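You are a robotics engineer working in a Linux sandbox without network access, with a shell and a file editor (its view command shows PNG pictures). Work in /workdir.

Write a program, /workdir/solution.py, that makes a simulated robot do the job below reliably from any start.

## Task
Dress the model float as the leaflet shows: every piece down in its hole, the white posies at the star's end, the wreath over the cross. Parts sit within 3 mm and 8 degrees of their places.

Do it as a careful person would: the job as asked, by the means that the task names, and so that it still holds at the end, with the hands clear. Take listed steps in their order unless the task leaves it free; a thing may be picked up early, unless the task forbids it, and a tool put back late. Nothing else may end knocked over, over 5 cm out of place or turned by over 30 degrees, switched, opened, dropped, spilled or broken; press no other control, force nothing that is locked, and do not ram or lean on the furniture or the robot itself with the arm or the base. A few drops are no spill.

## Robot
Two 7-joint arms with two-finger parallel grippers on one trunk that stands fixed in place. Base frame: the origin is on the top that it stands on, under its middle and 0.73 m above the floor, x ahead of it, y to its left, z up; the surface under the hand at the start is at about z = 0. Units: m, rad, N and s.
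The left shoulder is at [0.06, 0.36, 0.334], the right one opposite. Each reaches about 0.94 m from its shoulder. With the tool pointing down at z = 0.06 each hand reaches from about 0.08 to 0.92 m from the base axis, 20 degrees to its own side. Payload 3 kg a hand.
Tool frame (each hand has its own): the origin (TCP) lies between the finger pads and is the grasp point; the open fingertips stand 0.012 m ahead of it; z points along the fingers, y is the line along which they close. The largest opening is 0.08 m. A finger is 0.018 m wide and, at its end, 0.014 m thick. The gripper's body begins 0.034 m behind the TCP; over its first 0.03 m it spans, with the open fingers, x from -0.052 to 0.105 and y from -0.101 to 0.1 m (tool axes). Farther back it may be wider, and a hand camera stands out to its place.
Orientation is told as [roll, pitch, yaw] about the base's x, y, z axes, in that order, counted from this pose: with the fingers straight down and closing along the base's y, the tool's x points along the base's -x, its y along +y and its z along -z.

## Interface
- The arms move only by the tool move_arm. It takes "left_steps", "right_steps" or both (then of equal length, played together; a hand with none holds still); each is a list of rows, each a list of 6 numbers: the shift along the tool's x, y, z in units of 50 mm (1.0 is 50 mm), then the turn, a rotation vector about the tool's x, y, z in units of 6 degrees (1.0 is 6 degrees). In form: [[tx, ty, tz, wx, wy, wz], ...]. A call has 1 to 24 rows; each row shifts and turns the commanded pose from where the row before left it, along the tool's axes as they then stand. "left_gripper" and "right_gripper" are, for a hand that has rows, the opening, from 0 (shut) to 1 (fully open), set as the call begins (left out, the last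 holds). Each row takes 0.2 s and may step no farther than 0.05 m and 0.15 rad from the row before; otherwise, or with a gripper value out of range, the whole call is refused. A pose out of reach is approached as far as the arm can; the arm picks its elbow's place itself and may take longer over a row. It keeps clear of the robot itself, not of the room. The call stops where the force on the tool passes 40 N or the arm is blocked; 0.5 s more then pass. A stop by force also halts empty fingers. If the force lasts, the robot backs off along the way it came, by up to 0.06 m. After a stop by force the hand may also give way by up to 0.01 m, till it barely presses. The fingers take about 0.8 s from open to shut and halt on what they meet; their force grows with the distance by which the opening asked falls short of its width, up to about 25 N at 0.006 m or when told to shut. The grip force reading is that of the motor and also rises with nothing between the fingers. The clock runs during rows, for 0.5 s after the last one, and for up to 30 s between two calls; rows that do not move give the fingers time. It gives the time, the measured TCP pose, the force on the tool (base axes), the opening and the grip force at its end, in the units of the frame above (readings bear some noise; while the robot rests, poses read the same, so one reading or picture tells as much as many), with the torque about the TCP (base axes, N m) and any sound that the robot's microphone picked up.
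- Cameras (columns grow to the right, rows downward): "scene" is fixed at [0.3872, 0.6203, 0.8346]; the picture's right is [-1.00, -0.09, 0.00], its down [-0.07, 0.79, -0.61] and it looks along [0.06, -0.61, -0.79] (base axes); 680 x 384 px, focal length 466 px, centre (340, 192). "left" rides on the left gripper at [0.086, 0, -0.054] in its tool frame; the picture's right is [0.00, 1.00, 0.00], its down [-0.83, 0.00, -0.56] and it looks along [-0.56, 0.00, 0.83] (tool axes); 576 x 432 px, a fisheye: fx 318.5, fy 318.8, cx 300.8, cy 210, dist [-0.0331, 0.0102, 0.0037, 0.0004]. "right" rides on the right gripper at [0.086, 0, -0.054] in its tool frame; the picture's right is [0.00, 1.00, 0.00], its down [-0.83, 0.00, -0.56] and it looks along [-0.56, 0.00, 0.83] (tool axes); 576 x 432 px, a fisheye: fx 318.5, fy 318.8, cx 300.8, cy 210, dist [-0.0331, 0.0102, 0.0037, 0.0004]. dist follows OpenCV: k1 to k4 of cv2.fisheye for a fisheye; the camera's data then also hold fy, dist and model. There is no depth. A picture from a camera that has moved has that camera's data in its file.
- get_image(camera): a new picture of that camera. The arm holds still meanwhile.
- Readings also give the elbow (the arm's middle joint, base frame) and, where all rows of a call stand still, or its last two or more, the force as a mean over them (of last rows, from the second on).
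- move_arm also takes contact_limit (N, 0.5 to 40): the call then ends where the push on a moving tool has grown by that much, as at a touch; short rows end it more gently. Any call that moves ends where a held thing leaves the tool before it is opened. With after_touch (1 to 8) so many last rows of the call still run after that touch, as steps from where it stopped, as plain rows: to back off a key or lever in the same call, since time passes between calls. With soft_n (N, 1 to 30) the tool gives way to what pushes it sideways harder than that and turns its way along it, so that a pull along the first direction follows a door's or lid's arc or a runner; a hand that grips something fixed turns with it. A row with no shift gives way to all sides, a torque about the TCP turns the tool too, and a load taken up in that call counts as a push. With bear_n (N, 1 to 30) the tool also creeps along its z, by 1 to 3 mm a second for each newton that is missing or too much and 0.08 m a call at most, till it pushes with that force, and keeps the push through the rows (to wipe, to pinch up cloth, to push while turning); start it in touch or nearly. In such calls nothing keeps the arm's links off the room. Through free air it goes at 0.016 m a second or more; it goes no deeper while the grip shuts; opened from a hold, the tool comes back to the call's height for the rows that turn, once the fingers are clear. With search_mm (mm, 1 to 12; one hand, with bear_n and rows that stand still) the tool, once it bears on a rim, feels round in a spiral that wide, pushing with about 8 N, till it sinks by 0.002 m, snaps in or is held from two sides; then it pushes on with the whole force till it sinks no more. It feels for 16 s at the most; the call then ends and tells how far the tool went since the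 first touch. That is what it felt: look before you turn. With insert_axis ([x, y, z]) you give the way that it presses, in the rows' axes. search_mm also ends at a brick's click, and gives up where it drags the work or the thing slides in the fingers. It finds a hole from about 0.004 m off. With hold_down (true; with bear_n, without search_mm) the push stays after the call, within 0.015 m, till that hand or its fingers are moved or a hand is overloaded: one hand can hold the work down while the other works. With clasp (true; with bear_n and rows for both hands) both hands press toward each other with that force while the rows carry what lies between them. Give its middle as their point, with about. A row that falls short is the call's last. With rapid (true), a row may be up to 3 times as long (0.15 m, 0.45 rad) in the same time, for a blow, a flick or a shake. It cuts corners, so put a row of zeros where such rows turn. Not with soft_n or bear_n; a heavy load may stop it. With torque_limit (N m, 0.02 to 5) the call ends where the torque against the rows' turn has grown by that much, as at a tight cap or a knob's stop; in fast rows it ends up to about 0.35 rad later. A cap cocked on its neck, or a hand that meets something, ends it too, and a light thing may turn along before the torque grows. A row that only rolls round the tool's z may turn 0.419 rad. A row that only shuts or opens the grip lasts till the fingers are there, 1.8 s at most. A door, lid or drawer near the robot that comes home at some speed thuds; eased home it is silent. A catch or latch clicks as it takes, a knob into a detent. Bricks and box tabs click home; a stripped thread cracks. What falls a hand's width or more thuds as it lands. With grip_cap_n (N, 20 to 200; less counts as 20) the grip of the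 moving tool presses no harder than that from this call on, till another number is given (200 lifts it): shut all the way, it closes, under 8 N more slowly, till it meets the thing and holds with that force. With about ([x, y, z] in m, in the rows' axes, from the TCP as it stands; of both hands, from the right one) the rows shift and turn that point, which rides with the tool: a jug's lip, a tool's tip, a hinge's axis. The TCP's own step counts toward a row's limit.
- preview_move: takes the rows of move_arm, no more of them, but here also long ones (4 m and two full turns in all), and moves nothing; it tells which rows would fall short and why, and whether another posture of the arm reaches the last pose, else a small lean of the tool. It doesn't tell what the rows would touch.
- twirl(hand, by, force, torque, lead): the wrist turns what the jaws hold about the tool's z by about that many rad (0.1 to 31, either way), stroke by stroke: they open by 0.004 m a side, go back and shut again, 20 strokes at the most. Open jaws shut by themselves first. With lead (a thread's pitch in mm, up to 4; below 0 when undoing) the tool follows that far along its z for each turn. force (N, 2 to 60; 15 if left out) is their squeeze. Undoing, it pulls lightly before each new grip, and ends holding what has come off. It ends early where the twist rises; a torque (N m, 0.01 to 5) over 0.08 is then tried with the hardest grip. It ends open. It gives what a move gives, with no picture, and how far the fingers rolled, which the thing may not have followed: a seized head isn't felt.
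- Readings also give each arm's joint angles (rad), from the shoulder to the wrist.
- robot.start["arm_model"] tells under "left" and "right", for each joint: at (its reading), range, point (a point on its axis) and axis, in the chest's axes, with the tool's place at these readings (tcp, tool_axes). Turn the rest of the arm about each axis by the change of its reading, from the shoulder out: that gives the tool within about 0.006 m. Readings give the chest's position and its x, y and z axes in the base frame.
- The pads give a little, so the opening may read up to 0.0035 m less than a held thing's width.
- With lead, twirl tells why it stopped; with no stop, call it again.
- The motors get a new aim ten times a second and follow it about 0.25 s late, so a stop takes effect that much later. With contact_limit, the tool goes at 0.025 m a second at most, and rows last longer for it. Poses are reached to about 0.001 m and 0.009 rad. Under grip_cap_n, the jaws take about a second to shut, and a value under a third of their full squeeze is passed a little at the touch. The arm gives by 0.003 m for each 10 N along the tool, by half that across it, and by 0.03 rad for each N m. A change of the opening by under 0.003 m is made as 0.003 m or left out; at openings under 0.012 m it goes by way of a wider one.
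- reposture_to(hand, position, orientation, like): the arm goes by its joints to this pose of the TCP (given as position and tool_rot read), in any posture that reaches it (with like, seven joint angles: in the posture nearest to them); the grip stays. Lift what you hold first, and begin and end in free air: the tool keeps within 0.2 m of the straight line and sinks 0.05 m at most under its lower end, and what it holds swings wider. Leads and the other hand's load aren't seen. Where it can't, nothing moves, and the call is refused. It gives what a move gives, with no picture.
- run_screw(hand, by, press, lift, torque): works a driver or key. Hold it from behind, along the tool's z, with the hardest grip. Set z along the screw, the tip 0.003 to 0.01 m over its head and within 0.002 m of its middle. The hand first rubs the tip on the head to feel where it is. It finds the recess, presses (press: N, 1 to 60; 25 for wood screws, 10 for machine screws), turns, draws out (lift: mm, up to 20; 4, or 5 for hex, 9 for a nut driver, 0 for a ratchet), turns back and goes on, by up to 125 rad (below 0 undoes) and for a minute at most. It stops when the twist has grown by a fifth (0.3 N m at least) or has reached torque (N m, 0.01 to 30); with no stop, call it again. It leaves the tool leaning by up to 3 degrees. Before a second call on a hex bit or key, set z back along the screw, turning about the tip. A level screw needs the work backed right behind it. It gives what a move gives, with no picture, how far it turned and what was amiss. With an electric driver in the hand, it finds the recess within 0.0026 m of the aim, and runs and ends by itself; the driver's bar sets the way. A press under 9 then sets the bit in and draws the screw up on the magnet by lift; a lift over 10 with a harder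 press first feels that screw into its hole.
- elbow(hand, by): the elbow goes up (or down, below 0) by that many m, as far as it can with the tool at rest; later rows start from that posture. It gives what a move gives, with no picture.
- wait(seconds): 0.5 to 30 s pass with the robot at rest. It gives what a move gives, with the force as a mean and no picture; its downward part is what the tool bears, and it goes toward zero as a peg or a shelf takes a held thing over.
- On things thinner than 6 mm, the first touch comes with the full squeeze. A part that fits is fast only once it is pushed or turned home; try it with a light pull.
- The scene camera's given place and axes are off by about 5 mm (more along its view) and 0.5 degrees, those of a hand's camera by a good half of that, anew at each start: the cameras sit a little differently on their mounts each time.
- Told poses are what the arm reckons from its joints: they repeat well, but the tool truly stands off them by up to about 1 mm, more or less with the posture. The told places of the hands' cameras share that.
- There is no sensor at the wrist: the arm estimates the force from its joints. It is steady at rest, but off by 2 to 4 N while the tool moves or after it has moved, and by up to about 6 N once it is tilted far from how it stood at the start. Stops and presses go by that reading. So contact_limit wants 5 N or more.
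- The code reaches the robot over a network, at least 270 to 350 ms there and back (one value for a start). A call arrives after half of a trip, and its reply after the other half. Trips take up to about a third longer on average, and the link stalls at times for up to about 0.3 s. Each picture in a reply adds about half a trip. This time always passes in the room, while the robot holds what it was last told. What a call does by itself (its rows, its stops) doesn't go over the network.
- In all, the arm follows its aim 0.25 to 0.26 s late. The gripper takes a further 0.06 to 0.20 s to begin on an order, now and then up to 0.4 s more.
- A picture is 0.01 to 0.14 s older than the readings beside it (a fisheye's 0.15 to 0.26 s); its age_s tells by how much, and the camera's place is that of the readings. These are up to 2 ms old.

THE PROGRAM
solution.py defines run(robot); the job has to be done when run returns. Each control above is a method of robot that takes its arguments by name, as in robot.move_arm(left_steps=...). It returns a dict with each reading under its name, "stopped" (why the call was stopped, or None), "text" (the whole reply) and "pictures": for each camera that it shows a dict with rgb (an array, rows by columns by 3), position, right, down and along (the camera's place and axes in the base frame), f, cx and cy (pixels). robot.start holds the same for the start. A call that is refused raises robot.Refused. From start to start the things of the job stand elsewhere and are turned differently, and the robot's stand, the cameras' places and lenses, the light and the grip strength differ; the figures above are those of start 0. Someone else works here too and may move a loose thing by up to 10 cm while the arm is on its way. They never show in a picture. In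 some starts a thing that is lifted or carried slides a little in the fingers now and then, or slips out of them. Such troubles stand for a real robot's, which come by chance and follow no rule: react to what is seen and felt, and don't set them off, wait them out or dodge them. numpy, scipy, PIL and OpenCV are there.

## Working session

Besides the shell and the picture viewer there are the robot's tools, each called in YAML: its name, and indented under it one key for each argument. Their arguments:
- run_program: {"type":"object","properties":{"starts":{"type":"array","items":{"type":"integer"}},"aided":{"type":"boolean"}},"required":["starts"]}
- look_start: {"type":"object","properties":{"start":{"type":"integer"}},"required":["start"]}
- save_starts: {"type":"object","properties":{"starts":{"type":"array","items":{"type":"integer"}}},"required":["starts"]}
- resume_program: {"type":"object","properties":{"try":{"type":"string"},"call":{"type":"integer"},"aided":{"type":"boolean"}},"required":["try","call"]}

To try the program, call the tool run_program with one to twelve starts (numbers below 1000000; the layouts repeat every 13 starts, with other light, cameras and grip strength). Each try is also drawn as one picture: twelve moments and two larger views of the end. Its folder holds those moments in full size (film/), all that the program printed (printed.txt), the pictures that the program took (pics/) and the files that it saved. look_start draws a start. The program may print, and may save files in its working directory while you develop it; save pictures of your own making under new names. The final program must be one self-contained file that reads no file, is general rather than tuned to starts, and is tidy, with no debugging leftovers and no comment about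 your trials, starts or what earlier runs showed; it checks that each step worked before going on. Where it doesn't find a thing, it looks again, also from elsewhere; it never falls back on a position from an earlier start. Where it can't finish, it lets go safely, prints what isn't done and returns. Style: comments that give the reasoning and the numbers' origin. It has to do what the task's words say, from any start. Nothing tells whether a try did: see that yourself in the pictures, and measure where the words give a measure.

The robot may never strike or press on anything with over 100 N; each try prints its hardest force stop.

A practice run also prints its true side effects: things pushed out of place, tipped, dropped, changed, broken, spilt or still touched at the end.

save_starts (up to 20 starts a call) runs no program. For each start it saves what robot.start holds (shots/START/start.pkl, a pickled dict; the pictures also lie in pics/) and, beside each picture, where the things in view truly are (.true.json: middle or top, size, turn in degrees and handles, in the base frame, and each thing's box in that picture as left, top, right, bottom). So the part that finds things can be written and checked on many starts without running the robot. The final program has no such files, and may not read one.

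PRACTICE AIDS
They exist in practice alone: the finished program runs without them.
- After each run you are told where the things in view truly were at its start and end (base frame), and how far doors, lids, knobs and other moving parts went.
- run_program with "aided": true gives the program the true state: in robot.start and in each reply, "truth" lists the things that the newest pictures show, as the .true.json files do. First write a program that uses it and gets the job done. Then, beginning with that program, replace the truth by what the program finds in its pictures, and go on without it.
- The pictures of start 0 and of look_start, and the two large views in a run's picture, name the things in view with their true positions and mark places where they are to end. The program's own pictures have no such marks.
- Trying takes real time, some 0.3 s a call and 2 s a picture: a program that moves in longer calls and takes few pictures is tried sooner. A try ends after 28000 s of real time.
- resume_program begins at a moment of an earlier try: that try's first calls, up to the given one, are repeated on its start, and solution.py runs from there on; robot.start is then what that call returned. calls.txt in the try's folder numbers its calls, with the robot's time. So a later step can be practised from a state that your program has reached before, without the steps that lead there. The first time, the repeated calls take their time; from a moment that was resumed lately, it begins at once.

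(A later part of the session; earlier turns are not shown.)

```bash
cd /workdir && tail -32 runs/022_start90/log.txt | grep -v 'fit confirm' | cut -c1-420; echo ------; grep -E 'chose|RESCUE|PRINT|^> (push|survey)|PREVIEW' runs/022_start90/log.txt | sed -n '/PUSH/,$p' | cut -c1-190 | awk '!/PRINT/' | head -70
```

```text
    [1652] t2839 r repo n0 [ 503.5 -149.9  315.5] q [ 0.2 -0.2  0.3  2.4 -0.6  0.8 -1.3] F [-0. -2.  0.] w80.0   
    [1653] t2842 r repo n0 [ 54.3 198.3 211.3] q [ 0.9  0.1  0.7  2.4 -1.2  0.4 -1.3] F [ 2. -3.  1.] w80.0   
    [1655] t2844 r move n4 grip=0.38 [ 54.9 199.6  70.4] q [ 1.   0.5  0.6  2.2 -1.8  0.5 -0.8] F [ 1. -3.  0.] w30.4   
    [1656] look right v414
      fit measure lantern n242 s0.41 w0.37 d[-0.8 -0.2 -0. ] r[-0.  0.  1.] 
    [1657] PREVIEW right hand would fall short: row 4 (row 4: the arm would meet the robot's body; short by 0.01 m and 0.0 rad; no clear posture reaches the last pose from here; it does with the tool turned by [0.175, 0.14, 0.14] rad about the base axes)
PRINT Setback: the right hand can't get there from its posture.
  chose <lantern [ 86. 237.  13.] right foot2 m9.0 tilt33 op30 sk0 ptilt88> 0.9s
> take <lantern [ 86. 237.  13.] right foot2 m9.0 tilt33 op30 sk0 ptilt88> 
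    [1658] t2849 r repo n0 [123.  214.9 119.9] q [ 1.2  0.4  0.2  2.2  0.1  0.5 -1.3] F [-0. -1.  0.] w30.4   
    [1660] t2851 r move n1 grip=1.0 [123.1 214.8 119.8] q [ 1.2  0.4  0.2  2.2  0.1  0.5 -1.2] F [-0. -1. -0.] w80.0   
    [1661] look right v415
      fit measure lantern n195 s0.49 w0.48 d[ 0.3 -0.  -0. ] r[ 0.  -0.   0.5] 
  chose <lantern [ 87. 237.  13.] right foot2 m6.0 tilt33 op30 sk0 ptilt88> 0.9s
    [1663] t2854 r move n3 [122.9 213.9 210.4] q [ 1.2  0.2  0.3  2.1  0.1  0.7 -1.2] F [ 1. -1. -1.] w80.0   
    [1664] t2857 r repo n0 [ 480.6 -124.   318.4] q [ 0.4 -0.2  0.1  2.3  0.1  1.  -1.3] F [ 0. -1.  0.] w80.0   
    [1665] t2859 r repo n0 [ 391.4 -515.2  387.2] q [-0.4 -0.6  0.   2.5  0.   1.2 -1.3] F [ 1. -0.  0.] w80.0   
    [1666] t2861 r repo n0 [ 504.4 -149.4  314.5] q [ 0.2 -0.2  0.3  2.4 -0.6  0.8 -1.3] F [-1. -3.  0.] w80.0   
    [1667] t2864 r repo n0 [ 56.3 197.6 211.3] q [ 0.8  0.1  0.7  2.4 -1.2  0.4 -1.3] F [ 2. -2.  0.] w80.0   
    [1669] t2866 r move n4 grip=0.38 [ 54.5 197.7  70.8] q [ 1.   0.5  0.6  2.2 -1.8  0.5 -0.8] F [-0. -2.  1.] w30.7   
    [1670] look right v416
      fit measure lantern n244 s0.44 w0.42 d[-0.4  0.1 -0. ] r[-0.   0.   0.6] 
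    [1671] PREVIEW right hand would fall short: row 4 (row 4: the arm would meet the robot's body; short by 0.006 m and 0.0 rad; no clear posture reaches the last pose from here; it does with the tool turned by [0.157, 0.157, 0.14] rad about the base axes)
PRINT Setback: the right hand can't get there from its posture.
> survey
    [1673] t2871 r move n7 [ 54.7 196.9 351.7] q [-0.2  0.5  1.9  2.3 -1.2  0.9 -1.5] F [ 0. -2. -1.] w30.7   
    OTHER POSTURE [-0.29  0.09  1.21  2.37 -0.73  1.   -1.25] [-0.31 -0.04  0.97  2.4  -0.59  1.07 -1.15]
    [1674] t2873 r repo n0 [401.  -33.4 211. ] q [-0.3  0.1  1.2  2.4 -0.7  1.  -1.2] F [-2.  1.  4.] w30.7 stopped (right hand): the force on the tool passed its limit at 78 N (the readings are from after the stop)  
PRINT Setback: the right hand didn't get to its aim: stopped (right hand): the force on the tool passed its limit at 78 N (the readings are from after the stop); the commanded pose is now the measured one.
------
  chose <PUSH lantern [120. 205.  13.] right by [-78. -45.   0.] z40 op15 merit3.8> 2.8s
> push <PUSH lantern [120. 205.  13.] right by [-78. -45.   0.] z40 op15 merit3.8>
  chose <PUSH lantern [119. 203.  13.] right by [-78. -46.   0.] z35 op0 merit3.5> 2.7s
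  chose <PUSH lantern [121. 204.  13.] right by [-78. -45.   0.] z37 op0 merit3.5> 2.6s
  chose <lantern [ 87. 238.  13.] right foot2 m6.0 tilt33 op30 sk0 ptilt88> 1.0s
  chose <lantern [ 87. 236.  13.] right foot2 m6.0 tilt33 op30 sk0 ptilt88> 1.0s
    [767] PREVIEW right hand would fall short: row 4 (row 4: the arm would meet the robot's body; short by 0.007 m and 0.0 rad; no clear posture reaches the last pose from here; it does with
  chose <lantern [ 86. 237.  13.] right foot2 m9.0 tilt33 op30 sk0 ptilt88> 1.1s
  chose <lantern [ 87. 237.  13.] right foot2 m6.0 tilt33 op30 sk0 ptilt88> 1.1s
    [784] PREVIEW right hand would fall short: row 4 (row 4: the arm would meet the robot's body; short by 0.005 m and 0.0 rad; no clear posture reaches the last pose from here; it does with
  chose <lantern [ 86. 237.  13.] right foot2 m6.0 tilt33 op30 sk0 ptilt88> 1.2s
  chose <lantern [ 87. 238.  13.] right foot2 m6.0 tilt33 op30 sk0 ptilt88> 1.1s
    [801] PREVIEW right hand would fall short: row 4 (row 4: the arm would meet the robot's body; short by 0.007 m and 0.0 rad; no clear posture reaches the last pose from here; it does with
  chose <lantern [ 86. 237.  13.] right foot2 m4.5 tilt33 op30 sk0 ptilt88> 1.1s
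  chose <lantern [ 87. 237.  13.] right foot2 m6.0 tilt33 op30 sk0 ptilt88> 1.1s
    [818] PREVIEW right hand would fall short: row 4 (row 4: the arm would meet the robot's body; short by 0.009 m and 0.0 rad; no clear posture reaches the last pose from here; it does with
> survey
  chose <lantern [ 87. 237.  12.] right foot2 m4.5 tilt42 op30 sk0 ptilt93> 1.0s
  chose <lantern [ 87. 236.  13.] right foot2 m3.0 tilt30 op30 sk0 ptilt93> 1.0s
    [890] PREVIEW right hand would fall short: row 16 (row 16: the arm would meet the robot's body; short by 0.02 m and 0.035 rad; another posture of the arm reaches the last pose)
  chose <lantern [ 87. 236.  13.] right foot2 m3.0 tilt30 op30 sk0 ptilt93> 1.0s
  chose <lantern [ 87. 237.  12.] right foot2 m2.0 tilt30 op30 sk0 ptilt93> 1.1s
> survey
  chose <lantern [ 88. 237.  13.] right foot2 m4.5 tilt33 op30 sk0 ptilt88> 1.1s
  chose <lantern [ 87. 237.  13.] right foot2 m9.0 tilt33 op30 sk0 ptilt88> 1.0s
    [961] PREVIEW right hand would fall short: row 4 (row 4: the arm would meet the robot's body; short by 0.008 m and 0.0 rad; no clear posture reaches the last pose from here; it does with
  chose <lantern [ 86. 237.  13.] right foot2 m9.0 tilt33 op30 sk0 ptilt88> 1.0s
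  chose <lantern [ 87. 238.  13.] right foot2 m6.0 tilt33 op30 sk0 ptilt88> 1.0s
    [978] PREVIEW right hand would fall short: row 4 (row 4: the arm would meet the robot's body; short by 0.008 m and 0.0 rad; no clear posture reaches the last pose from here; it does with
> survey
  chose <lantern [ 87. 237.  13.] right foot2 m6.0 tilt33 op30 sk0 ptilt88> 1.0s
  chose <lantern [ 87. 238.  13.] right foot2 m9.0 tilt33 op30 sk0 ptilt88> 1.0s
    [1036] PREVIEW right hand would fall short: row 4 (row 4: the arm would meet the robot's body; short by 0.006 m and 0.0 rad; no clear posture reaches the last pose from here; it does wit
  chose <lantern [ 86. 237.  13.] right foot2 m6.0 tilt33 op30 sk0 ptilt88> 1.1s
  chose <lantern [ 87. 238.  13.] right foot2 m6.0 tilt33 op30 sk0 ptilt88> 1.0s
    [1053] PREVIEW right hand would fall short: row 4 (row 4: the arm would meet the robot's body; short by 0.005 m and 0.0 rad; no clear posture reaches the last pose from here; it does wit
  chose <lantern [ 86. 237.  13.] right foot2 m6.0 tilt33 op30 sk0 ptilt88> 1.1s
  chose <lantern [ 87. 237.  13.] right foot2 m6.0 tilt33 op30 sk0 ptilt88> 1.1s
    [1070] PREVIEW right hand would fall short: row 4 (row 4: the arm would meet the robot's body; short by 0.009 m and 0.0 rad; no clear posture reaches the last pose from here; it does wit
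  chose <lantern [ 86. 238.  13.] right foot2 m6.0 tilt33 op30 sk0 ptilt88> 1.0s
  chose <lantern [ 87. 238.  13.] right foot2 m6.0 tilt33 op30 sk0 ptilt88> 1.1s
    [1087] PREVIEW right hand would fall short: row 4 (row 4: the arm would meet the robot's body; short by 0.008 m and 0.0 rad; no clear posture reaches the last pose from here; it does wit
> survey
  chose <lantern [ 87. 238.  13.] right foot2 m4.5 tilt33 op30 sk0 ptilt88> 1.1s
  chose <lantern [ 87. 237.  13.] right foot2 m9.0 tilt33 op30 sk0 ptilt88> 1.1s
    [1158] PREVIEW right hand would fall short: row 4 (row 4: the arm would meet the robot's body; short by 0.006 m and 0.0 rad; no clear posture reaches the last pose from here; it does wit
  chose <lantern [ 86. 237.  13.] right foot2 m9.0 tilt33 op30 sk0 ptilt88> 1.1s
  chose <lantern [ 87. 238.  13.] right foot2 m6.0 tilt33 op30 sk0 ptilt88> 1.0s
    [1175] PREVIEW right hand would fall short: row 4 (row 4: the arm would meet the robot's body; short by 0.01 m and 0.0 rad; no clear posture reaches the last pose from here; it does with
  chose <lantern [ 86. 237.  13.] right foot2 m9.0 tilt33 op30 sk0 ptilt88> 1.0s
  chose <lantern [ 87. 238.  13.] right foot2 m6.0 tilt33 op30 sk0 ptilt88> 1.1s
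    [1192] PREVIEW right hand would fall short: row 4 (row 4: the arm would meet the robot's body; short by 0.006 m and 0.0 rad; no clear posture reaches the last pose from here; it does wit
  chose <lantern [ 86. 237.  13.] right foot2 m6.0 tilt33 op30 sk0 ptilt88> 1.0s
  chose <lantern [ 87. 238.  13.] right foot2 m6.0 tilt33 op30 sk0 ptilt88> 1.1s
    [1209] PREVIEW right hand would fall short: row 4 (row 4: the arm would meet the robot's body; short by 0.006 m and 0.0 rad; no clear posture reaches the last pose from here; it does wit
> survey
  chose <lantern [ 86. 237.  13.] right foot2 m4.5 tilt26 op30 sk0 ptilt94> 1.0s
  chose <lantern [ 86. 237.  13.] right foot2 m3.0 tilt27 op30 sk0 ptilt94> 1.0s
    [1270] PREVIEW right hand would fall short: row 3, 4 (row 3: the arm would meet the robot's body; short by 0.008 m and 0.0 rad; no clear posture reaches the last pose from here; it does 
  chose <lantern [ 86. 237.  13.] right foot2 m4.5 tilt41 op30 sk0 ptilt94> 1.0s
  chose <lantern [ 86. 236.  13.] right foot2 m4.5 tilt42 op30 sk0 ptilt93> 1.0s
    [1291] PREVIEW right hand would fall short: row 15, 16, 17, 18, 19, 20 (row 15: the arm would meet the robot's body; short by 0.006 m and 0.017 rad; another posture of the arm reaches th
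  chose <lantern [ 86. 236.  13.] right foot2 m4.5 tilt28 op30 sk0 ptilt93> 1.0s
  chose <lantern [ 86. 236.  13.] right foot2 m4.5 tilt28 op30 sk0 ptilt93> 1.0s
    [1310] PREVIEW right hand would fall short: row 4 (row 4: the arm would meet the robot's body; short by 0.013 m and 0.0 rad; no clear posture reaches the last pose from here; it does wit
  chose <lantern [ 86. 237.  13.] right foot2 m6.0 tilt42 op30 sk0 ptilt93> 1.0s
  chose <lantern [ 87. 236.  13.] right foot2 m6.0 tilt42 op30 sk0 ptilt93> 1.0s
    [1334] PREVIEW right hand would fall short: row 4 (row 4: the arm would meet the robot's body; short by 0.003 m and 0.0 rad; no clear posture reaches the last pose from here; it does wit
> survey
  chose <taper [ 585. -119.   36.] right head34 m9.0 tilt0 op19 sk0 ptilt0> 3.1s
```

```bash
cd /workdir && sed -n 1,260p src/60_plans.py
```

```text
# ---------------------------------------------------------------- paths

def forearm_is_clear(arm, q, heights, margin=0.01):
    """For n postures: whether the forearm keeps off the things on the table."""
    return heights.room(arm.balls(q)[:, :7], LINK + margin).min(1) > LINK + margin - 0.01


def keeps_off_stand(arm, q):
    hand = carry(arm.forward(q)[0], ROUGH_HAND[ROUGH_HAND[:, 2] < -0.1])
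    return (KEEP_OUT_MAP.room(arm.balls(q)[:, :7], LINK - 0.015).min(1) > 0.04) & (KEEP_OUT_MAP.room(hand, 0).min(1) > 0)


def arm_is_clear(arm, q, heights):
    return forearm_is_clear(arm, q, heights) & keeps_off_stand(arm, q)


def bulk(load):
    """Points on the hand and on what it holds, in the tool frame."""
    return ROUGH_HAND if load is None else np.vstack([ROUGH_HAND, carry(load.T, load.model.cloud[::5])])


def gap_between(arm, q, other_q):
    """For n postures of both arms: the least distance between them and what they hold, roughly."""
    tools, others = arm.forward(q)[0], arm.other.forward(other_q)[0]
    mine, theirs = arm.balls(q), arm.other.balls(other_q)
    gaps = [np.linalg.norm(mine[:, :, None] - theirs[:, None], axis=-1).min((1, 2)) - 2 * LINK]
    for own, balls, hand, load in ((tools, mine, others, arm.load), (others, theirs, tools, arm.other.load)):
        gaps.append(OPEN_HAND.distance(carry(inv(hand), balls)).min(1) - LINK)
        if np.linalg.norm((own - hand)[:, :3, 3], axis=1).min() < 0.4:
            gaps.append(OPEN_HAND.distance(carry(inv(hand) @ own, bulk(load)[::2])).min(1))
    return np.min(gaps, axis=0)


def evenly(corners):
    """Postures at most 0.1 rad apart from each corner to the next."""
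    return np.vstack([corners[0], *(np.linspace(a, b, int(np.abs(b - a).max() / 0.1) + 2)[1:] for a, b in zip(corners, corners[1:]))])


def find_path(arm, posture, heights):
    """The corners of the way across to a posture, at the lowest safe height; it is reached straight up and left straight down."""
    ends, points, other = np.array([arm.joints, posture]), bulk(arm.load), arm.other.joints[None]
    tools = np.array([arm.tool, arm.forward(ends)[0][1]])
    levels = tools[:, 2, 3].min() + np.array([0, 0.03, 0.06, 0.1, 0.14, 0.18, 0.23, 0.28, 0.34, 0.42])

    def lifted(T, q):
        return arm.solve(shifted(T, np.outer(np.maximum(levels - T[..., 2, 3], 0), UP)), q)

    (ups, spare_up), (downs, spare_down) = lifted(tools[0], ends[0]), lifted(tools[1], ends[1])
    middles, spare_middle = lifted(arm.forward((ups + downs) / 2)[0], (ups + downs) / 2)
    fair = np.flatnonzero((spare_up > 0) & (spare_down > 0))
    # If the even way is barred, one that swings out through the arm's home may be free, or one whose sag is lifted.
    ways = [[ups[k], downs[k]] for k in fair]
    ways += [[ups[k], np.r_[home(arm)[:6], (ups[k, 6] + downs[k, 6]) / 2], downs[k]] for k in fair]
    ways += [[ups[k], middles[k], downs[k]] for k in fair if spare_middle[k] > 0]
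    best, best_gap = None, -np.inf
    for corners in ways:
        q = evenly(corners)
        swept = carry(arm.forward(q)[0], points)
        # The arm lags by a quarter second, which cuts 2 cm off the corners.
        if heights.room(swept, 0.025).min() > 0.015 and forearm_is_clear(arm, evenly([*corners, posture]), heights).all():
            # The robot guards against meeting itself, but may then refuse; so of the ways, the one with most room is taken.
            gap = gap_between(arm, evenly([ends[0], *corners, posture]), other).min()
            gap -= 0.1 * (KEEP_OUT_MAP.room(swept, 0).min() < 0 or not keeps_off_stand(arm, q).all())
            gap -= 0.05 * (not forearm_is_clear(arm, q, heights, 0.035).all())  # the elbow may drift by that much
            if gap > best_gap + 0.005:
                best, best_gap = corners, gap
            # A load isn't taken on a long, high way round for the sake of the last centimetres.
            if gap > min(0.027 if arm.load else 0.05, gap_between(arm, ends, other).min() - 0.005):
                break
    if best is None:
        raise Hitch(f"the {arm.side} arm has no free way")
    return best


def home(arm):
    """The posture in which an arm waits: drawn in, high on its own side and out of the other's way."""
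    return np.array([arm.turn_toward(arm.points[0] + (0.9, 0.42 * arm.sign, 0)), -0.6, 0, 2.5, 0, 1.25, arm.REST[6]])


def near_foot(arm, tools):
    return np.linalg.norm(tools[..., :2, 3] - arm.points[0, :2], axis=-1) < 0.3


def waiting_postures(arm, tools):
    """The postures at home while the other hand is at these poses.

    Near this arm's foot, its wide shoulder is turned out of the way, and the third joint undoes the first one's
    turn. The upper arm keeps some lean: upright, the two joints would line up and the robot couldn't tell them apart.
    """
    turn = np.clip(arm.turn_toward(tools[:, :3, 3]) - home(arm)[0], -2.6, 2.6)
    tucked = np.outer(turn, (1, 0, -1, 0, 0, 0, 0)) + np.outer(np.cos(turn), (0, 0, 0, 0.3, 0, 0, 0)) + (0, 0.3, 0, -0.6, 0, 0, 0)
    return home(arm) + tucked * near_foot(arm, tools)[:, None]


def reachable(arm, tools, heights):
    """How far the joints stay from their ends, at the poses and 8 cm above them (below 0: the arm can't be there), and the postures."""
    spares, postures = np.full(len(tools), -np.inf), np.zeros((len(tools), 7))
    waiting, open_ = waiting_postures(arm.other, tools), np.arange(len(tools))
    for swivel in (0, -0.7, 0.7, 2.2):
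        q, spare = arm.solve(tools[open_], q if swivel > 1 else None, swivel)
        above, spare_above = arm.solve(raised(tools[open_], 0.08), q)
        spare = np.where(np.abs(q[:, 2]) < 1.3, np.minimum(spare, spare_above), -1)  # beyond, the shoulder has flipped over
        # The robot's guard wants a few centimetres round the other arm and the trunk's post: 6 cm counts as 0.4 rad, which is plenty.
        post = np.linalg.norm(arm.balls(q)[..., :2], axis=2).min(1) - LINK + 0.015
        room = 0.04 + 6 * np.minimum(gap_between(arm, q, waiting[open_]), post)
        room = np.where(forearm_is_clear(arm, q, heights, 0.035), room, np.minimum(room, 0.18))
        room = np.where(arm_is_clear(arm, q, heights) & forearm_is_clear(arm, above, heights), room, -1)
        room[(tools[open_, 0, 3] < -0.02) & (tools[open_, 1, 3] * arm.sign < 0)] = -1  # wound round the post, it couldn't get back
        worth = np.minimum(spare, room) - 0.035 * min(abs(swivel), 1.5)
        better = worth > spares[open_]
        spares[open_[better]], postures[open_[better]] = worth[better], q[better]
        # Laying the elbow over may win room; far over it is laid only to take the forearm past the post.
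        cramped = (spare > 0) & (room < np.minimum(spare, 0.3)) & ((swivel != 0.7) | (post < 0.045))
        open_, q = open_[cramped], q[cramped]
        if not len(open_):
            break
    return spares, postures


def heading_of(tool):
    """The way that the hand's camera faces."""
    return np.arctan2(-tool[0, 1], tool[1, 1])


def viewpoint(arm, target, heading, lean, distance, heights, scenery=None):
    """A tool pose from which the camera looks at the target, as near to the wish as the arm and the things allow."""
    turn, tilt = np.mgrid[-np.pi:np.pi:24j, -0.6:0.6:5j].reshape(2, -1)
    turn -= turn[np.abs(turn).argmin()]
    looking_down = np.array([[0, 1, 0], [1, 0, 0], [0, 0, -1]])
    axes = rot(np.outer(heading + turn, UP)) @ rot(np.outer(lean + tilt, (0, -1, 0))) @ looking_down
    reach = np.full(len(turn), float(distance))
    for _ in range(4):
        tools = pose(target - axes[:, :, 2] * reach[:, None], axes) @ inv(CAMERA)
        short = 0.017 - heights.room(carry(tools, bulk(arm.load)), 0.025).min(1)
        reach += np.clip(short + MM, 0, 0.2) / -axes[:, 2, 2]
    spare, q = reachable(arm, tools, heights)
    merit = -np.abs(turn) - 5 * tilt ** 2 - 8 * reach + 2 * np.minimum(spare, 0.4)
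    if scenery:
        sight = target - axes[:, None, :, 2] * np.arange(0.05, 0.25, 0.01)[:, None]
        merit -= 3 * (np.minimum(scenery.room(sight, 0), KEEP_OUT_MAP.room(sight, 0)).min(1) < 0)
    good = (spare > 0.12) & (short < 0) & (KEEP_OUT_MAP.room(carry(tools, bulk(arm.load)), 0.02).min(1) > 0)
    if not good.any():
        raise Hitch(f"the {arm.side} camera can't be brought over that spot")
    return tools[np.argmax(np.where(good, merit, -np.inf))]


def clear_above(tool, load, heights, least):
    """The pose raised by so much at least, and till the hand and its load are over all that is near."""
    return raised(tool, max(least, 0.017 - heights.room(carry(tool, bulk(load)), 0.025).min()))


# ---------------------------------------------------------------- grips

FINGER_GAP = 3.5 * MM  # on each side of a piece; its place is known to a millimetre or so


class Site:
    """A place for the pads: the TCP's height on the piece's axis, the width there, and the way the fingers close.

    `across` is "x" or "y" of the piece, "round" for any way round the axis, or "z" for end to end.
    The mound has 16 "facets"; held by the ridges between them, it would roll in the pads.
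    """

    def __init__(self, role, height, width, across):
        self.role, self.height, self.width, self.across = role, height * MM, width * MM, across
        self.opening = min(self.width + 2 * FINGER_GAP, OPEN)


# A piece can be pushed home by its "head". From its "foot" the other hand can take its head.
# Held by any other site, it can at least be laid down where there is more room.
SITES = {
    "mound": [Site("head", 14, 54, "facets"), Site("head", 21.5, 53, "facets"), Site("foot", -14, 17.6, "x"), Site("foot", -14, 17.6, "y")],
    "knocker": [Site("head", 23, 12, "y"), Site("foot", -2, 42, "x"), Site("other", 8.5, 41, "z")],
    "candlestick": [Site("head", 31, 18, "round"), Site("foot", 1.5, 23.5, "round"), Site("foot", -4, 23.5, "round"),
                    Site("other", 14, 52, "z")],
    "white posy": [Site("head", 45, 29, "round"), Site("foot", 17, 22.5, "round"), Site("other", 24, 72, "z")],
    "lantern": [Site("head", 50, 28, "round"), Site("foot", 23, 24, "round"), Site("foot", 1.5, 23.5, "round")],
    "taper": [Site("head", 34, 12, "round"), Site("foot", 0, 12, "round")],
    # The lip of the cross's finial, at 111 mm, must lie on the pads' faces: on their edge it hooks.
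    "cross": [Site("head", 109.5, 13, "x"), Site("head", 100, 12, "y"), Site("foot", 15, 12, "x")],
    "wreath": [Site("head", 14, 40, "round")],
}
SITES["pink posy"] = SITES["white posy"]
PITCHES = {"head": [0] + [s * p for p in range(10, 51, 10) for s in (-1, 1)],
           "foot": [s * p for p in range(60, 181, 15) for s in (-1, 1)], "other": [0]}
RUN_IN = 0.025  # the last stretch to a piece goes along the fingers
SHALLOWEST = 9 * MM  # the fingertips have to pass a round piece's axis by 3 mm, or they squeeze it out


def grips_at(kind, site, turn_step, pitches):
    """Tool poses in the piece's frame. At pitch 0 the fingers point along the axis, from the head to the pin."""
    if site.across == "z":
        frames = [rot(UP * a) @ rot((s * np.pi / 2, 0, 0)) for a in np.arange(0, 360, turn_step) * DEG for s in (-1, 1)]
        pitches = [0]
    else:
        turns = {"round": np.arange(0, 360, turn_step), "facets": np.arange(11.25, 360, 22.5), "y": (0, 180), "x": (90, 270)}[site.across]
        frames = [rot(UP * a * DEG) @ FINGERS_DOWN for a in turns]
    pitched = pose((0, 0, site.height), np.array(frames)[None] @ rot(np.outer(pitches, (0, DEG, 0)))[:, None])
    # The piece must not touch the palm, nor the fingers while they stand open.
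    hand = Model(gripper_solids(site.opening), spacing=None)
    fits = hand.distance(carry(inv(pitched[:, 0]), MODELS[kind].cloud)).min(1) > 1.5 * MM
    return pitched[fits].reshape(-1, 4, 4)


def ahead(T, by):
    """The pose moved along the fingers."""
    return T @ pose(np.multiply.outer(by, UP))


def plan_handover(giver, load, scene):
    """Poses for both hands at which the other one can take the load by its head."""
    taker, heights = giver.other, scene.safe_heights()
    site = SITES[load.kind][0]
    grips = load.T @ grips_at(load.kind, site, 15, [0, -12, 12])
    hand = Model(gripper_solids(load.opening), spacing=None)
    points = np.vstack([fingers(site.opening, 4), BODY[::4]])
    gaps = np.min([hand.distance(carry(ahead(grips, -back), points)).min(1) for back in (0, 0.03, 0.06)], axis=0)
    grips = grips[gaps >= min(gaps.max(), 6 * MM) - 0.1 * MM]
    if gaps.max() < 3 * MM:
        return []
    # Draw places between the arms, with the piece's head leaning to the taker.
    n = 1200
    lean = rot(UP * (taker.sign * np.pi / 2 + RANDOM.uniform(-1.6, 1.6, (n, 1)))) @ rot(np.outer(RANDOM.uniform(0, 1.7, n), (0, 1, 0)))
    pieces = pose(RANDOM.uniform((0.34, -0.16, 0.15), (0.6, 0.16, 0.36), (n, 3)), lean @ rot(UP * RANDOM.uniform(-np.pi, np.pi, (n, 1))))
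    gives = pieces @ inv(load.T)
    gives = gives[(gives[:, 2, 2] < 0.1) & (gives[:, 1, 2] * taker.sign > 0.2)]
    gives = np.repeat(gives, 4, axis=0)
    takes = gives @ grips[RANDOM.integers(len(grips), size=len(gives))]
    low = np.minimum(heights.room(carry(gives, bulk(load)), 0.025).min(1), heights.room(carry(takes, ROUGH_HAND), 0.025).min(1))
    gives, takes = gives[low > 0.03], takes[low > 0.03]
    if not len(gives):
        return []
    (q_give, spare_give), (q_take, spare_take) = giver.solve(gives), taker.solve(takes)
    spare = np.min([spare_give, spare_take, giver.solve(ahead(gives, -0.08), q_give)[1],
                    taker.solve(ahead(takes, -0.1), q_take)[1]], axis=0)
    links = np.linalg.norm(giver.balls(q_give)[:, :, None] - taker.balls(q_take)[:, None], axis=-1).min((1, 2))
    good = (spare > 0.15) & (links > 2 * LINK + 0.05) & arm_is_clear(giver, q_give, heights) & arm_is_clear(taker, q_take, heights)
    strain = ((q_give - giver.REST) ** 2 + (q_take - taker.REST) ** 2) @ (giver.PULL + 0.03)
    # Should it drop, a piece may bounce and roll about as far as it fell: so it should be low, and that far from the table's edge.
    fall, to_edge = takes[:, 2, 3], scene.table.inside_by(takes[:, :3, 3])
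    merit = np.minimum(spare, 0.5) - 0.2 * strain - 2 * fall - 4 * np.maximum(fall - to_edge, 0)
    return [(gives[k], takes[k]) for k in np.argsort(-merit) if good[k]][:6]


def plan_place(arm, load, goal, near, wide):
    """The best tool pose that puts the load at the goal or turned alike, or None. `near` is a fine map of that spot.

    A piece drops its last millimetres by itself if the fingertips touch down first. One that is
    already in the fingers gets more leeway, lest a millimetre of error undo the plan it was taken by.
    """
    count, taken = TURNS[load.kind] or 36, load is arm.load
    tools = goal @ pose((0, 0, 0), rot(np.outer(np.arange(count) * 2 * np.pi / count, UP))) @ inv(load.T)
    if tools[0, 2, 2] > -np.cos((62 if taken else 56) * DEG):
        return None
    margin = clearance(near, raised(tools, (4.5 if taken else 2) * MM), load.opening)
    spare, q = reachable(arm, tools, wide)
    merit = 200 * np.minimum(margin, 6 * MM) + 2 * np.minimum(spare, 0.5) - 0.2 * np.abs(q[:, 6] - arm.joints[6])
    good = (margin >= (1 if taken else 2) * MM) & (spare > (0.08 if taken else 0.14))
    return tools[np.argmax(np.where(good, merit, -np.inf))] if good.any() else None
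```

```bash
cd /workdir && sed -n 261,480p src/60_plans.py; cat src/45_clearance.py
```

```text
def squareness(site, piece_axes, tool_axes):
    """The direction in the piece that the fingers should close along, of those that the site allows the nearest."""
    closing = tool_axes[..., :, 1]
    axis = piece_axes[:, "xyz".find(site.across)]  # "round" and "facets" give the last, z
    along = (closing @ axis)[..., None]
    return unit(along * axis if site.across in "xyz" else closing - along * axis)


def askew_grips(piece, site, heights):
    """Tool poses and openings that fit into corners where the hand can't line up with the piece.

    The fingers close up to 42 degrees off square, and the piece turns square as they shut. Each row of
    numbers is the hand's lean and heading, the grip's shift along the piece, and how much less deep it is.
    """
    cloud = carry(piece.T, piece.model.cloud)

    def grips(rows):
        tools = ahead(pose(carry(piece.T, np.outer(site.height + rows[:, 3], UP)), leaning(rows)), -rows[:, 4])
        x, y, z = np.abs(carry(inv(tools), cloud) + (0, 0, 0.1)).T
        passed = (x < 11.5 * MM) & (z < 0.114)
        openings = 2 * ((y * passed).max(0) + FINGER_GAP)
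        skew = angle(squareness(site, piece.T[:3, :3], tools[:, :3, :3]), tools[:, :3, 1])
        return tools, openings, skew, (skew < 42 * DEG) & (openings < OPEN) & ~((z < 0.068) & (x < 56 * MM)).any(0)

    def merit_of(rows):
        tools, openings, skew, fits = grips(rows)
        merit = -3 * skew - np.hypot(rows[:, 0], rows[:, 1]) - 60 * np.abs(rows[:, 3]) - 80 * rows[:, 4]
        body, tips = carry(tools[fits], BODY[::3]), carry(tools[fits], fingers(openings[fits], 4))
        body = np.concatenate([body, body[:, ::2] - RUN_IN * tools[fits, None, :3, 2]], 1)
        for margin, weight in ((3 * MM, 3), (4.5 * MM, 1)):
            short = np.hstack([margin + MM - heights.room(body, margin), 1.8 * MM - heights.room(tips, margin)])
            merit[fits] -= weight * np.sqrt(np.clip(short / (5 * MM), 0, 1).sum(1))
        return np.where(fits, merit, -np.inf)

    slide, shallow = 0 if site.across == "z" else 5 * MM, 12 * MM if site.across in "xy" else SHALLOWEST
    tools, openings, _, fits = grips(best_of(merit_of, (-0.8, -0.8, -4, -slide, 0), (0.8, 0.8, 4, slide, shallow))[0])
    return tools[fits], openings[fits]


def square_grips(piece, site, heights):
    """Tool poses and openings for all the grips that line up with the piece."""
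    roll = 0 if TURNS[piece.kind] else np.arctan2(piece.T[2, 1], piece.T[2, 0])  # so that one of them closes level
    tools = piece.T @ flat_pose(0, 0, 0, roll) @ grips_at(piece.kind, site, 7.5, PITCHES[site.role])
    tools = tools[tools[:, 2, 2] < -0.5]
    # A low piece is taken a little above its axis, so that the fingertips stay off what it lies on.
    short = 1.6 * MM - heights.room(carry(tools, fingers(site.opening, 3)), 0).min(1, initial=1)
    tools = ahead(tools, np.maximum(short, 0) / tools[:, 2, 2])[short < SHALLOWEST]
    return tools, np.full(len(tools), site.opening)


class Load(Thing):
    """A piece in the fingers, posed in the tool frame: as it was gripped, and as it was last seen."""

    def __init__(self, piece, tool, site, opening):
        super().__init__(piece.kind, piece.model, inv(tool) @ piece.T)
        # The pads turn it square and centre it.
        self.untouched, middle = self.T, spot(self.T, UP * site.height)
        square = swing(squareness(site, self.T[:3, :3], np.eye(3)), np.eye(3)[1])
        self.T = self.gripped = pose(middle * (1, 0, 1), square) @ shifted(self.T, -middle)
        self.opening, self.doubts = opening, 0  # the latter counts the pictures in a row that didn't show it well
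        # The turns (degrees) at which it is yet to be tried in its hole. The mound's peg is hidden, and goes in within 4 degrees.
        self.tries = [0, 5, -5, 11, -11, 22, -22] if site.across == "facets" else [0, 0, 0]


class Pick:
    """A way to take a piece: with which arm, at which site, tool pose and opening, and how good a way it is."""

    def __init__(self, piece, arm, site, tool, opening, margin, merit):
        self.piece, self.arm, self.site, self.tool = piece, arm, site, tool
        self.opening, self.margin, self.merit = opening, margin, merit

    @property
    def start(self):
        return ahead(self.tool, -RUN_IN)

    @property
    def load(self):
        return Load(self.piece, self.tool, self.site, self.opening)


def list_picks(piece, others, arms, grips=square_grips):
    """All ways to take the piece that keep clear of the others."""
    without, within = spot_map(others, piece.centre), Heights([piece], piece.centre, 0.1, MM)
    wide, picks = table_map(others), []
    for rank, site in enumerate(SITES[piece.kind]):
        tools, openings = grips(piece, site, without)
        before = ahead(tools, -RUN_IN)
        margin = np.minimum(clearance(without, tools, openings), clearance(without, before, openings))
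        good = (margin >= 2 * MM) & (tools[:, 2, 2] < -np.cos(51 * DEG))
        good &= within.room(carry(before, fingers(openings, 3)), MM).min(1, initial=1) > 0
        # An upright hand is the easiest to place with, and its camera should look down rather than along.
        skew = angle(squareness(site, piece.T[:3, :3], tools[:, :3, :3]), tools[:, :3, 1])
        shallow = np.maximum(spot(inv(tools) @ piece.T, UP * site.height)[:, 2] - 3 * MM, 0)
        merit = (300 * np.minimum(margin, 4.5 * MM) + 50 * margin - 2.5 * angle(tools[:, :3, 2], -UP) + 0.5 * tools[:, 2, 0]
                 - 6 * skew - 150 * shallow - 0.3 * rank - {"head": 0, "foot": 2, "other": 4}[site.role])
        best = np.argsort(np.where(good, -merit, np.inf))[:min(good.sum(), 200)]
        for arm in arms if len(best) else []:
            spare, q = reachable(arm, tools[best], wide)
            ease = 2 * np.minimum(spare, 0.4) - 0.1 * np.abs(q[:, 6] - arm.joints[6]) + arm.sign * piece.centre[1]
            picks += [Pick(piece, arm, site, tools[k], openings[k], margin[k], merit[k] + ease[i])
                      for i, k in enumerate(best) if spare[i] > 0.12]
    return picks


# ---------------------------------------------------------------- making room

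def in_the_way(pick, pieces):
    """Those of the pieces that the hand would meet."""
    tools = np.array([pick.tool, pick.start])
    hand = carry(tools, np.vstack([BODY, fingers(pick.opening)])).reshape(-1, 3)
    return [piece for piece in pieces if np.linalg.norm((piece.centre - pick.piece.centre)[:2]) < 0.2
            and Heights([piece], piece.centre, 0.09, 2 * MM).room(hand, 4 * MM).min() < MM]


def roominess(heights, table, points, level):
    """How much space these places leave for the fingers (6 cm is enough), the palm (13 cm), the forearm at the post (19 cm), and to the table's edge."""
    heights = heights.at_least(KEEP_OUT_MAP.map)
    return (2 * np.minimum(heights.apart(points, level + 0.008), 0.06) + np.minimum(heights.apart(points, level + 0.045), 0.13)
            + np.minimum(np.linalg.norm(points[..., :2], axis=-1), 0.19)
            + 3 * np.minimum(table.inside_by(points), 0.07) + 0.3 * np.minimum(table.inside_by(points), 0.2))


def plan_rest(arm, load, things, table):
    """A tool pose that lays the load on an open part of the table, as flat as the hand can lean for."""
    rows = RANDOM.uniform((-0.8, -0.8, -np.pi), (0.8, 0.8, np.pi), (3000, 3))
    tools, lean = pose((0, 0, 0), leaning(rows)), np.hypot(rows[:, 0], rows[:, 1])
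    lowest = np.minimum(carry(tools @ load.T, load.model.corners)[..., 2].min(1) - 0.5 * MM,
                        carry(tools, np.vstack([fingers(load.opening, 9), BODY[::9]]))[..., 2].min(1) - 3 * MM)
    centres = spot(tools @ load.T, load.model.centre)
    tools = shifted(tools, -np.c_[centres[:, :2], lowest])
    tools = tools[np.argsort(centres[:, 2] - lowest + 0.004 * lean + (lean > 50 * DEG))[:100]]
    wide, spots = table_map(things), np.mgrid[0.05:0.9:0.02, -0.7:0.7:0.02, 0:1].reshape(3, -1).T
    merit = (roominess(wide, table, spots, 0) - 0.05 * np.linalg.norm(spots - arm.tool[:3, 3], axis=1)
             - 0.5 * np.maximum(np.abs(np.linalg.norm((spots - arm.points[0])[:, :2], axis=1) - 0.5) - 0.17, 0))
    for _ in range(8):
        place = spots[merit.argmax()]
        there = shifted(tools, place)
        near = spot_map(things, place)
        spare = reachable(arm, there, wide)[0] * (near.room(carry(there @ load.T, load.model.cloud), 0.01).min(1) > 0)
        good = np.flatnonzero((spare > 0.2) & (clearance(near, there, load.opening) >= 2 * MM))
        if len(good):
            return there[good[0]]
        merit[np.linalg.norm(spots - place, axis=1) < 0.06] = -np.inf
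    raise Hitch(f"there is no room to lay the {load.kind} down")


class Push:
    """A way to shove a piece with a fingertip: the hand comes down at the tool pose and moves by the stroke."""

    def __init__(self, piece, arm, tool, opening, stroke, merit):
        self.piece, self.arm, self.tool, self.opening, self.stroke, self.merit = piece, arm, tool, opening, stroke, merit

    @property
    def start(self):
        return self.tool


def list_strokes(piece, others, near, table):
    """Level shifts that are open to the piece, each with the room that it wins; the best first."""
    axis, cloud = piece.T[:3, 2], carry(piece.T, piece.model.cloud)
    turns = np.arange(48) * 7.5 * DEG + np.arctan2(axis[1], axis[0])
    strokes = np.stack([np.cos(turns), np.sin(turns), 0 * turns], 1)[:, None] * np.arange(1, 10)[:, None] * 0.01
    # Shrunk by 3 mm, a wall doesn't bar the way of a piece that slides along it.
    sunk = min(near.room(cloud, -3 * MM).min(), 0) - 3 * MM
    free = np.cumprod(near.room(cloud + strokes[:, :, None], -3 * MM).min(2) > sunk, axis=1) > 0
    points = carry(piece.T, np.outer([site.height for site in SITES[piece.kind][:2]], UP))
    wide, level = table_map(others), cloud[:, 2].min()
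    won = (roominess(wide, table, points + strokes[:, :, None], level) - roominess(wide, table, points, level)).mean(2)
    if not TURNS[piece.kind] and abs(axis[2]) < 0.5:  # pushed from the side, a round piece rolls on and on
        won *= np.where(np.abs(np.sin(turns - turns[0])) < 0.3, 1, 0.3)[:, None]
    won = np.where(free, won - 0.1 * np.linalg.norm(strokes, axis=2), 0)
    return [(strokes[k, won[k].argmax()], won[k].max()) for k in np.argsort(-won.max(1)) if won[k].max() > 0.025]


def list_pushes(piece, others, arms, table):
    """Ways to shove the piece to where there is more room.

    The hand comes down as far as it can. Each row of numbers is its lean and heading, its
    opening, and where one fingertip stands: along the stroke and across it, from the piece's middle.
    """
    without, within = spot_map(others, piece.centre), Heights([piece], piece.centre, 0.24, MM)
    wide, pushes = table_map(others), []
    for stroke, won in list_strokes(piece, others, without, table)[:10]:
        for share in (1, 0.75, 0.5):  # it should end where the piece can be taken
            moved = Thing(piece.kind, piece.model, shifted(piece.T, share * stroke))
            if any(pick.margin >= 3 * MM for pick in list_picks(moved, others, [arms[0], arms[0].other])):
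                stroke, won = share * stroke, won + 0.05
                break
        way, side = unit(stroke), np.cross(UP, unit(stroke))
        passed, soon = without.along(stroke).at_least(within.map), within.along(way * 9 * MM)

        def hands(rows, every):
            openings = np.where(rows[:, 3] > 0.012, rows[:, 3], 0)
            tools = pose(piece.centre + rows[:, 4:] @ [way, side], leaning(rows))
            tools = shifted(tools, -tools[:, :3, 1] * (openings[:, None] / 2 + 7 * MM) - tools[:, :3, 2] * 12 * MM)
            tips = carry(tools, fingers(openings, every))
            lift = np.outer(-np.minimum(passed.room(carry(tools, BODY[::every]), 3 * MM).min(1) - 3 * MM,
                                        passed.room(tips, 3 * MM).min(1) - 1.5 * MM), UP)
            tips += lift[:, None]
            bite = -soon.room(tips, 0)
            touch = bite > 0
            off_line = np.abs((((tips - piece.centre) @ side) * touch).sum(1)) / np.maximum(touch.sum(1), 1)
            merit = np.minimum(bite.max(1), 10 * MM) - 0.5 * off_line - 0.003 * np.hypot(rows[:, 0], rows[:, 1])
            return shifted(tools, lift), openings, merit - 0.2 * np.maximum(np.abs(rows[:, 5]) - 0.01, 0)

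        rows = best_of(lambda rows: hands(rows, 3)[2], (-0.7, -0.7, -4, -0.02, -piece.model.radius - 0.02, -0.02),
                       (0.7, 0.7, 4, 0.06, piece.model.radius, 0.02))[0]
        tools, openings, merit = hands(rows, 1)
        good = np.flatnonzero(merit > 2 * MM)
        for arm in arms if len(good) else []:
            spare = np.minimum(reachable(arm, tools[good], wide)[0], reachable(arm, shifted(tools[good], stroke), wide)[0])
            pushes += [Push(piece, arm, tools[k], openings[k], stroke, 300 * merit[k] + 20 * won) for k in good[spare > 0.12]]
        if len(pushes) > 40:
            break
    return pushes

# ---------------------------------------------------------------- keeping clear

class Heights:
    """The height of everything over a square of the table.

    A hand that is clear of it can come straight down, and go straight up again.
    """

    def __init__(self, things, middle, half, cell):
        self.corner, self.cell, self.grown = np.asarray(middle[:2]) - half, cell, {}
        self.map = np.zeros((int(2 * half / cell),) * 2, np.float32)
        for thing in things:
            corners = (carry(thing.T, thing.model.corners)[:, :2] - self.corner) / cell
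            low, high = (np.clip(v, 0, len(self.map)).astype(int) for v in (corners.min(0), corners.max(0) + 2))
            cells = np.mgrid[low[0]:high[0], low[1]:high[1]].reshape(2, -1).T
            for part in np.array_split(cells, 1 + len(cells) * len(thing.model.planes) // 1000000):
                at = tuple(part.T)
                self.map[at] = np.maximum(self.map[at], thing.model.tops(thing.T, self.corner + part * cell))

    def widened(self, margin):
        """The map with everything grown sideways by the margin, or shrunk if that is below 0."""
        reach = int(round(margin / self.cell))
        if reach not in self.grown:
            x, y = np.mgrid[-abs(reach):abs(reach) + 1, -abs(reach):abs(reach) + 1]
            disc = (np.hypot(x, y) <= abs(reach) + 0.3).astype(np.uint8)
            self.grown[reach] = (cv2.dilate if reach > 0 else cv2.erode)(self.map, disc)
        return self.grown[reach]

    def at_least(self, heights):
        higher = copy.copy(self)
        higher.map, higher.grown = np.maximum(self.map, heights), {}
        return higher

    def along(self, way):
        """The map of the highest thing that is passed on this way from each place."""
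        x, y = np.round(way[:2] / self.cell).astype(int).tolist()
        reach = max(abs(x), abs(y))
        line = cv2.line(np.zeros((2 * reach + 1,) * 2, np.uint8), (reach, reach), (reach + y, reach + x), 1)
        return self.at_least(cv2.dilate(self.map, line))

    def cells(self, points):
        cells = np.clip((points[..., :2] - self.corner) / self.cell + 0.5, 0, len(self.map) - 1).astype(np.int32)
        return cells[..., 0], cells[..., 1]

    def room(self, points, margin):
        """How high the points stand over all that lies within the margin of them sideways."""
        return points[..., 2] - self.widened(margin)[self.cells(points)]

    def apart(self, points, height):
        """How far the points lie, sideways, from all that reaches this height."""
        return cv2.distanceTransform((self.map < height).astype(np.uint8), cv2.DIST_L2, 5)[self.cells(points)] * self.cell


def table_map(things):
    """A coarse map of all that the arms can reach. The robot itself keeps off its stand."""
    return Heights([thing for thing in things if thing.kind != "stand"], (0.3, 0), 0.8, 5 * MM)


def spot_map(things, middle):
    """A fine map, wide enough for a leaning hand."""
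    return Heights([KEEP_OUT, *things], middle, 0.24, MM)


def spread_over(solid, spacing):
    """Points on a convex solid's edges and faces, about `spacing` mm apart."""
    hull, points = ConvexHull(solid[1]), []
    for a, b, c in hull.points[hull.simplices]:
        n = int(max(np.linalg.norm(b - a), np.linalg.norm(c - a), np.linalg.norm(c - b)) / spacing * 2) + 1
        i, j = np.triu_indices(n + 1)
        points.append(a + np.outer(i, b - a) / n + np.outer(n - j, c - a) / n)
    points = np.vstack(points)
    points = points[np.argsort(-np.linalg.norm(points - hull.points.mean(0), axis=1))]
    return points[np.unique(np.floor(points / spacing + 0.5), axis=0, return_index=True)[1]] * MM


# Points on the hand: close together near the fingertips, wider apart farther back.
FINGER = np.vstack([spread_over(solid, 3) for solid in gripper_solids(0)[3:6]])
BODY = np.vstack([spread_over(solid, spacing) for solid, spacing in zip(gripper_solids(0)[6:], (6, 5, 6, 5, 16, 25))])
BODY = BODY[(BODY[:, 2] > -70 * MM) | (np.arange(len(BODY)) % 3 == 0)]
ROUGH_HAND = np.vstack([spread_over(solid, 22) for solid in gripper_solids(OPEN)])
OPEN_HAND = Model(gripper_solids(OPEN), spacing=None)
# The robot's own guard lets no hand into this space round its stand, as preview_move tells.
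KEEP_OUT = Thing("guard", Model(STAND_SOLIDS + [lathe("robot", [(0, r), (top, r)], (60, y), 24)
                                                for y in (-360, 360) for r, top in ((104, 153), (68, 390))], spacing=None), np.eye(4))
KEEP_OUT_MAP = table_map([KEEP_OUT])
TALLEST = 0.27  # the leaflet and the cross on the float are 0.263 m high
UNSEEN = table_map([]).at_least(TALLEST)
MARGINS = np.array([1, 2, 3, 4.5, 6, 9]) * MM


def fingers(opening, every=1):
    """Points on both fingers, for one opening or for each of several."""
    side = FINGER[::every] + np.multiply.outer(opening, (0, 0.5, 0))[..., None, :]
    return np.concatenate([side, side * (1, -1, 1)], -2)


def clearance(heights, tools, openings):
    """For each tool pose, the widest of MARGINS that the hand keeps from everything, or 0.

    Fingertips may come within a millimetre of what is under them: heights are the best known sizes.
    """
    kept, openings = np.zeros(len(tools)), np.broadcast_to(openings, len(tools))
    alive = np.flatnonzero(heights.room(carry(tools, BODY[::9]), MARGINS[0]).min(1) > 0)
    for part in np.array_split(alive, 1 + len(alive) // 100):
        body, tips = (carry(tools[part], points).astype(np.float32) for points in (BODY, fingers(openings[part])))
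        for margin in MARGINS:
            clear = heights.room(body, margin).min(1) > min(margin, 6 * MM)
            clear &= heights.room(tips, margin).min(1) > MM
            part, body, tips = part[clear], body[clear], tips[clear]
            kept[part] = margin
    return kept


def leaning(numbers):
    """The hand's axes from the first three numbers of each row: its lean about x and y, and its heading."""
    return rot(numbers[:, :3] * (1, 1, 0)) @ rot(numbers[:, :3] * UP) @ FINGERS_DOWN


def best_of(merit_of, low, high, count=40):
    """Rows of numbers within the bounds, and their merits: the best of many random ones, each bettered in ever smaller steps."""
    low, high = np.array(low), np.array(high)
    rows = RANDOM.uniform(low, high, (2400, len(low)))
    rows = rows[np.argsort(-np.concatenate([merit_of(part) for part in np.array_split(rows, 6)]))[:count]]
    for spread in 0.09 * 0.78 ** np.arange(10):
        change = RANDOM.normal(size=(10, *rows.shape)) * spread * np.minimum(high - low, 2)
        change[0] = 0
        tries = np.clip(rows + change, low, high)
        merits = merit_of(tries.reshape(-1, len(low))).reshape(10, -1)
        rows = tries[merits.argmax(0), np.arange(count)]
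    return rows, merits.max(0)
```

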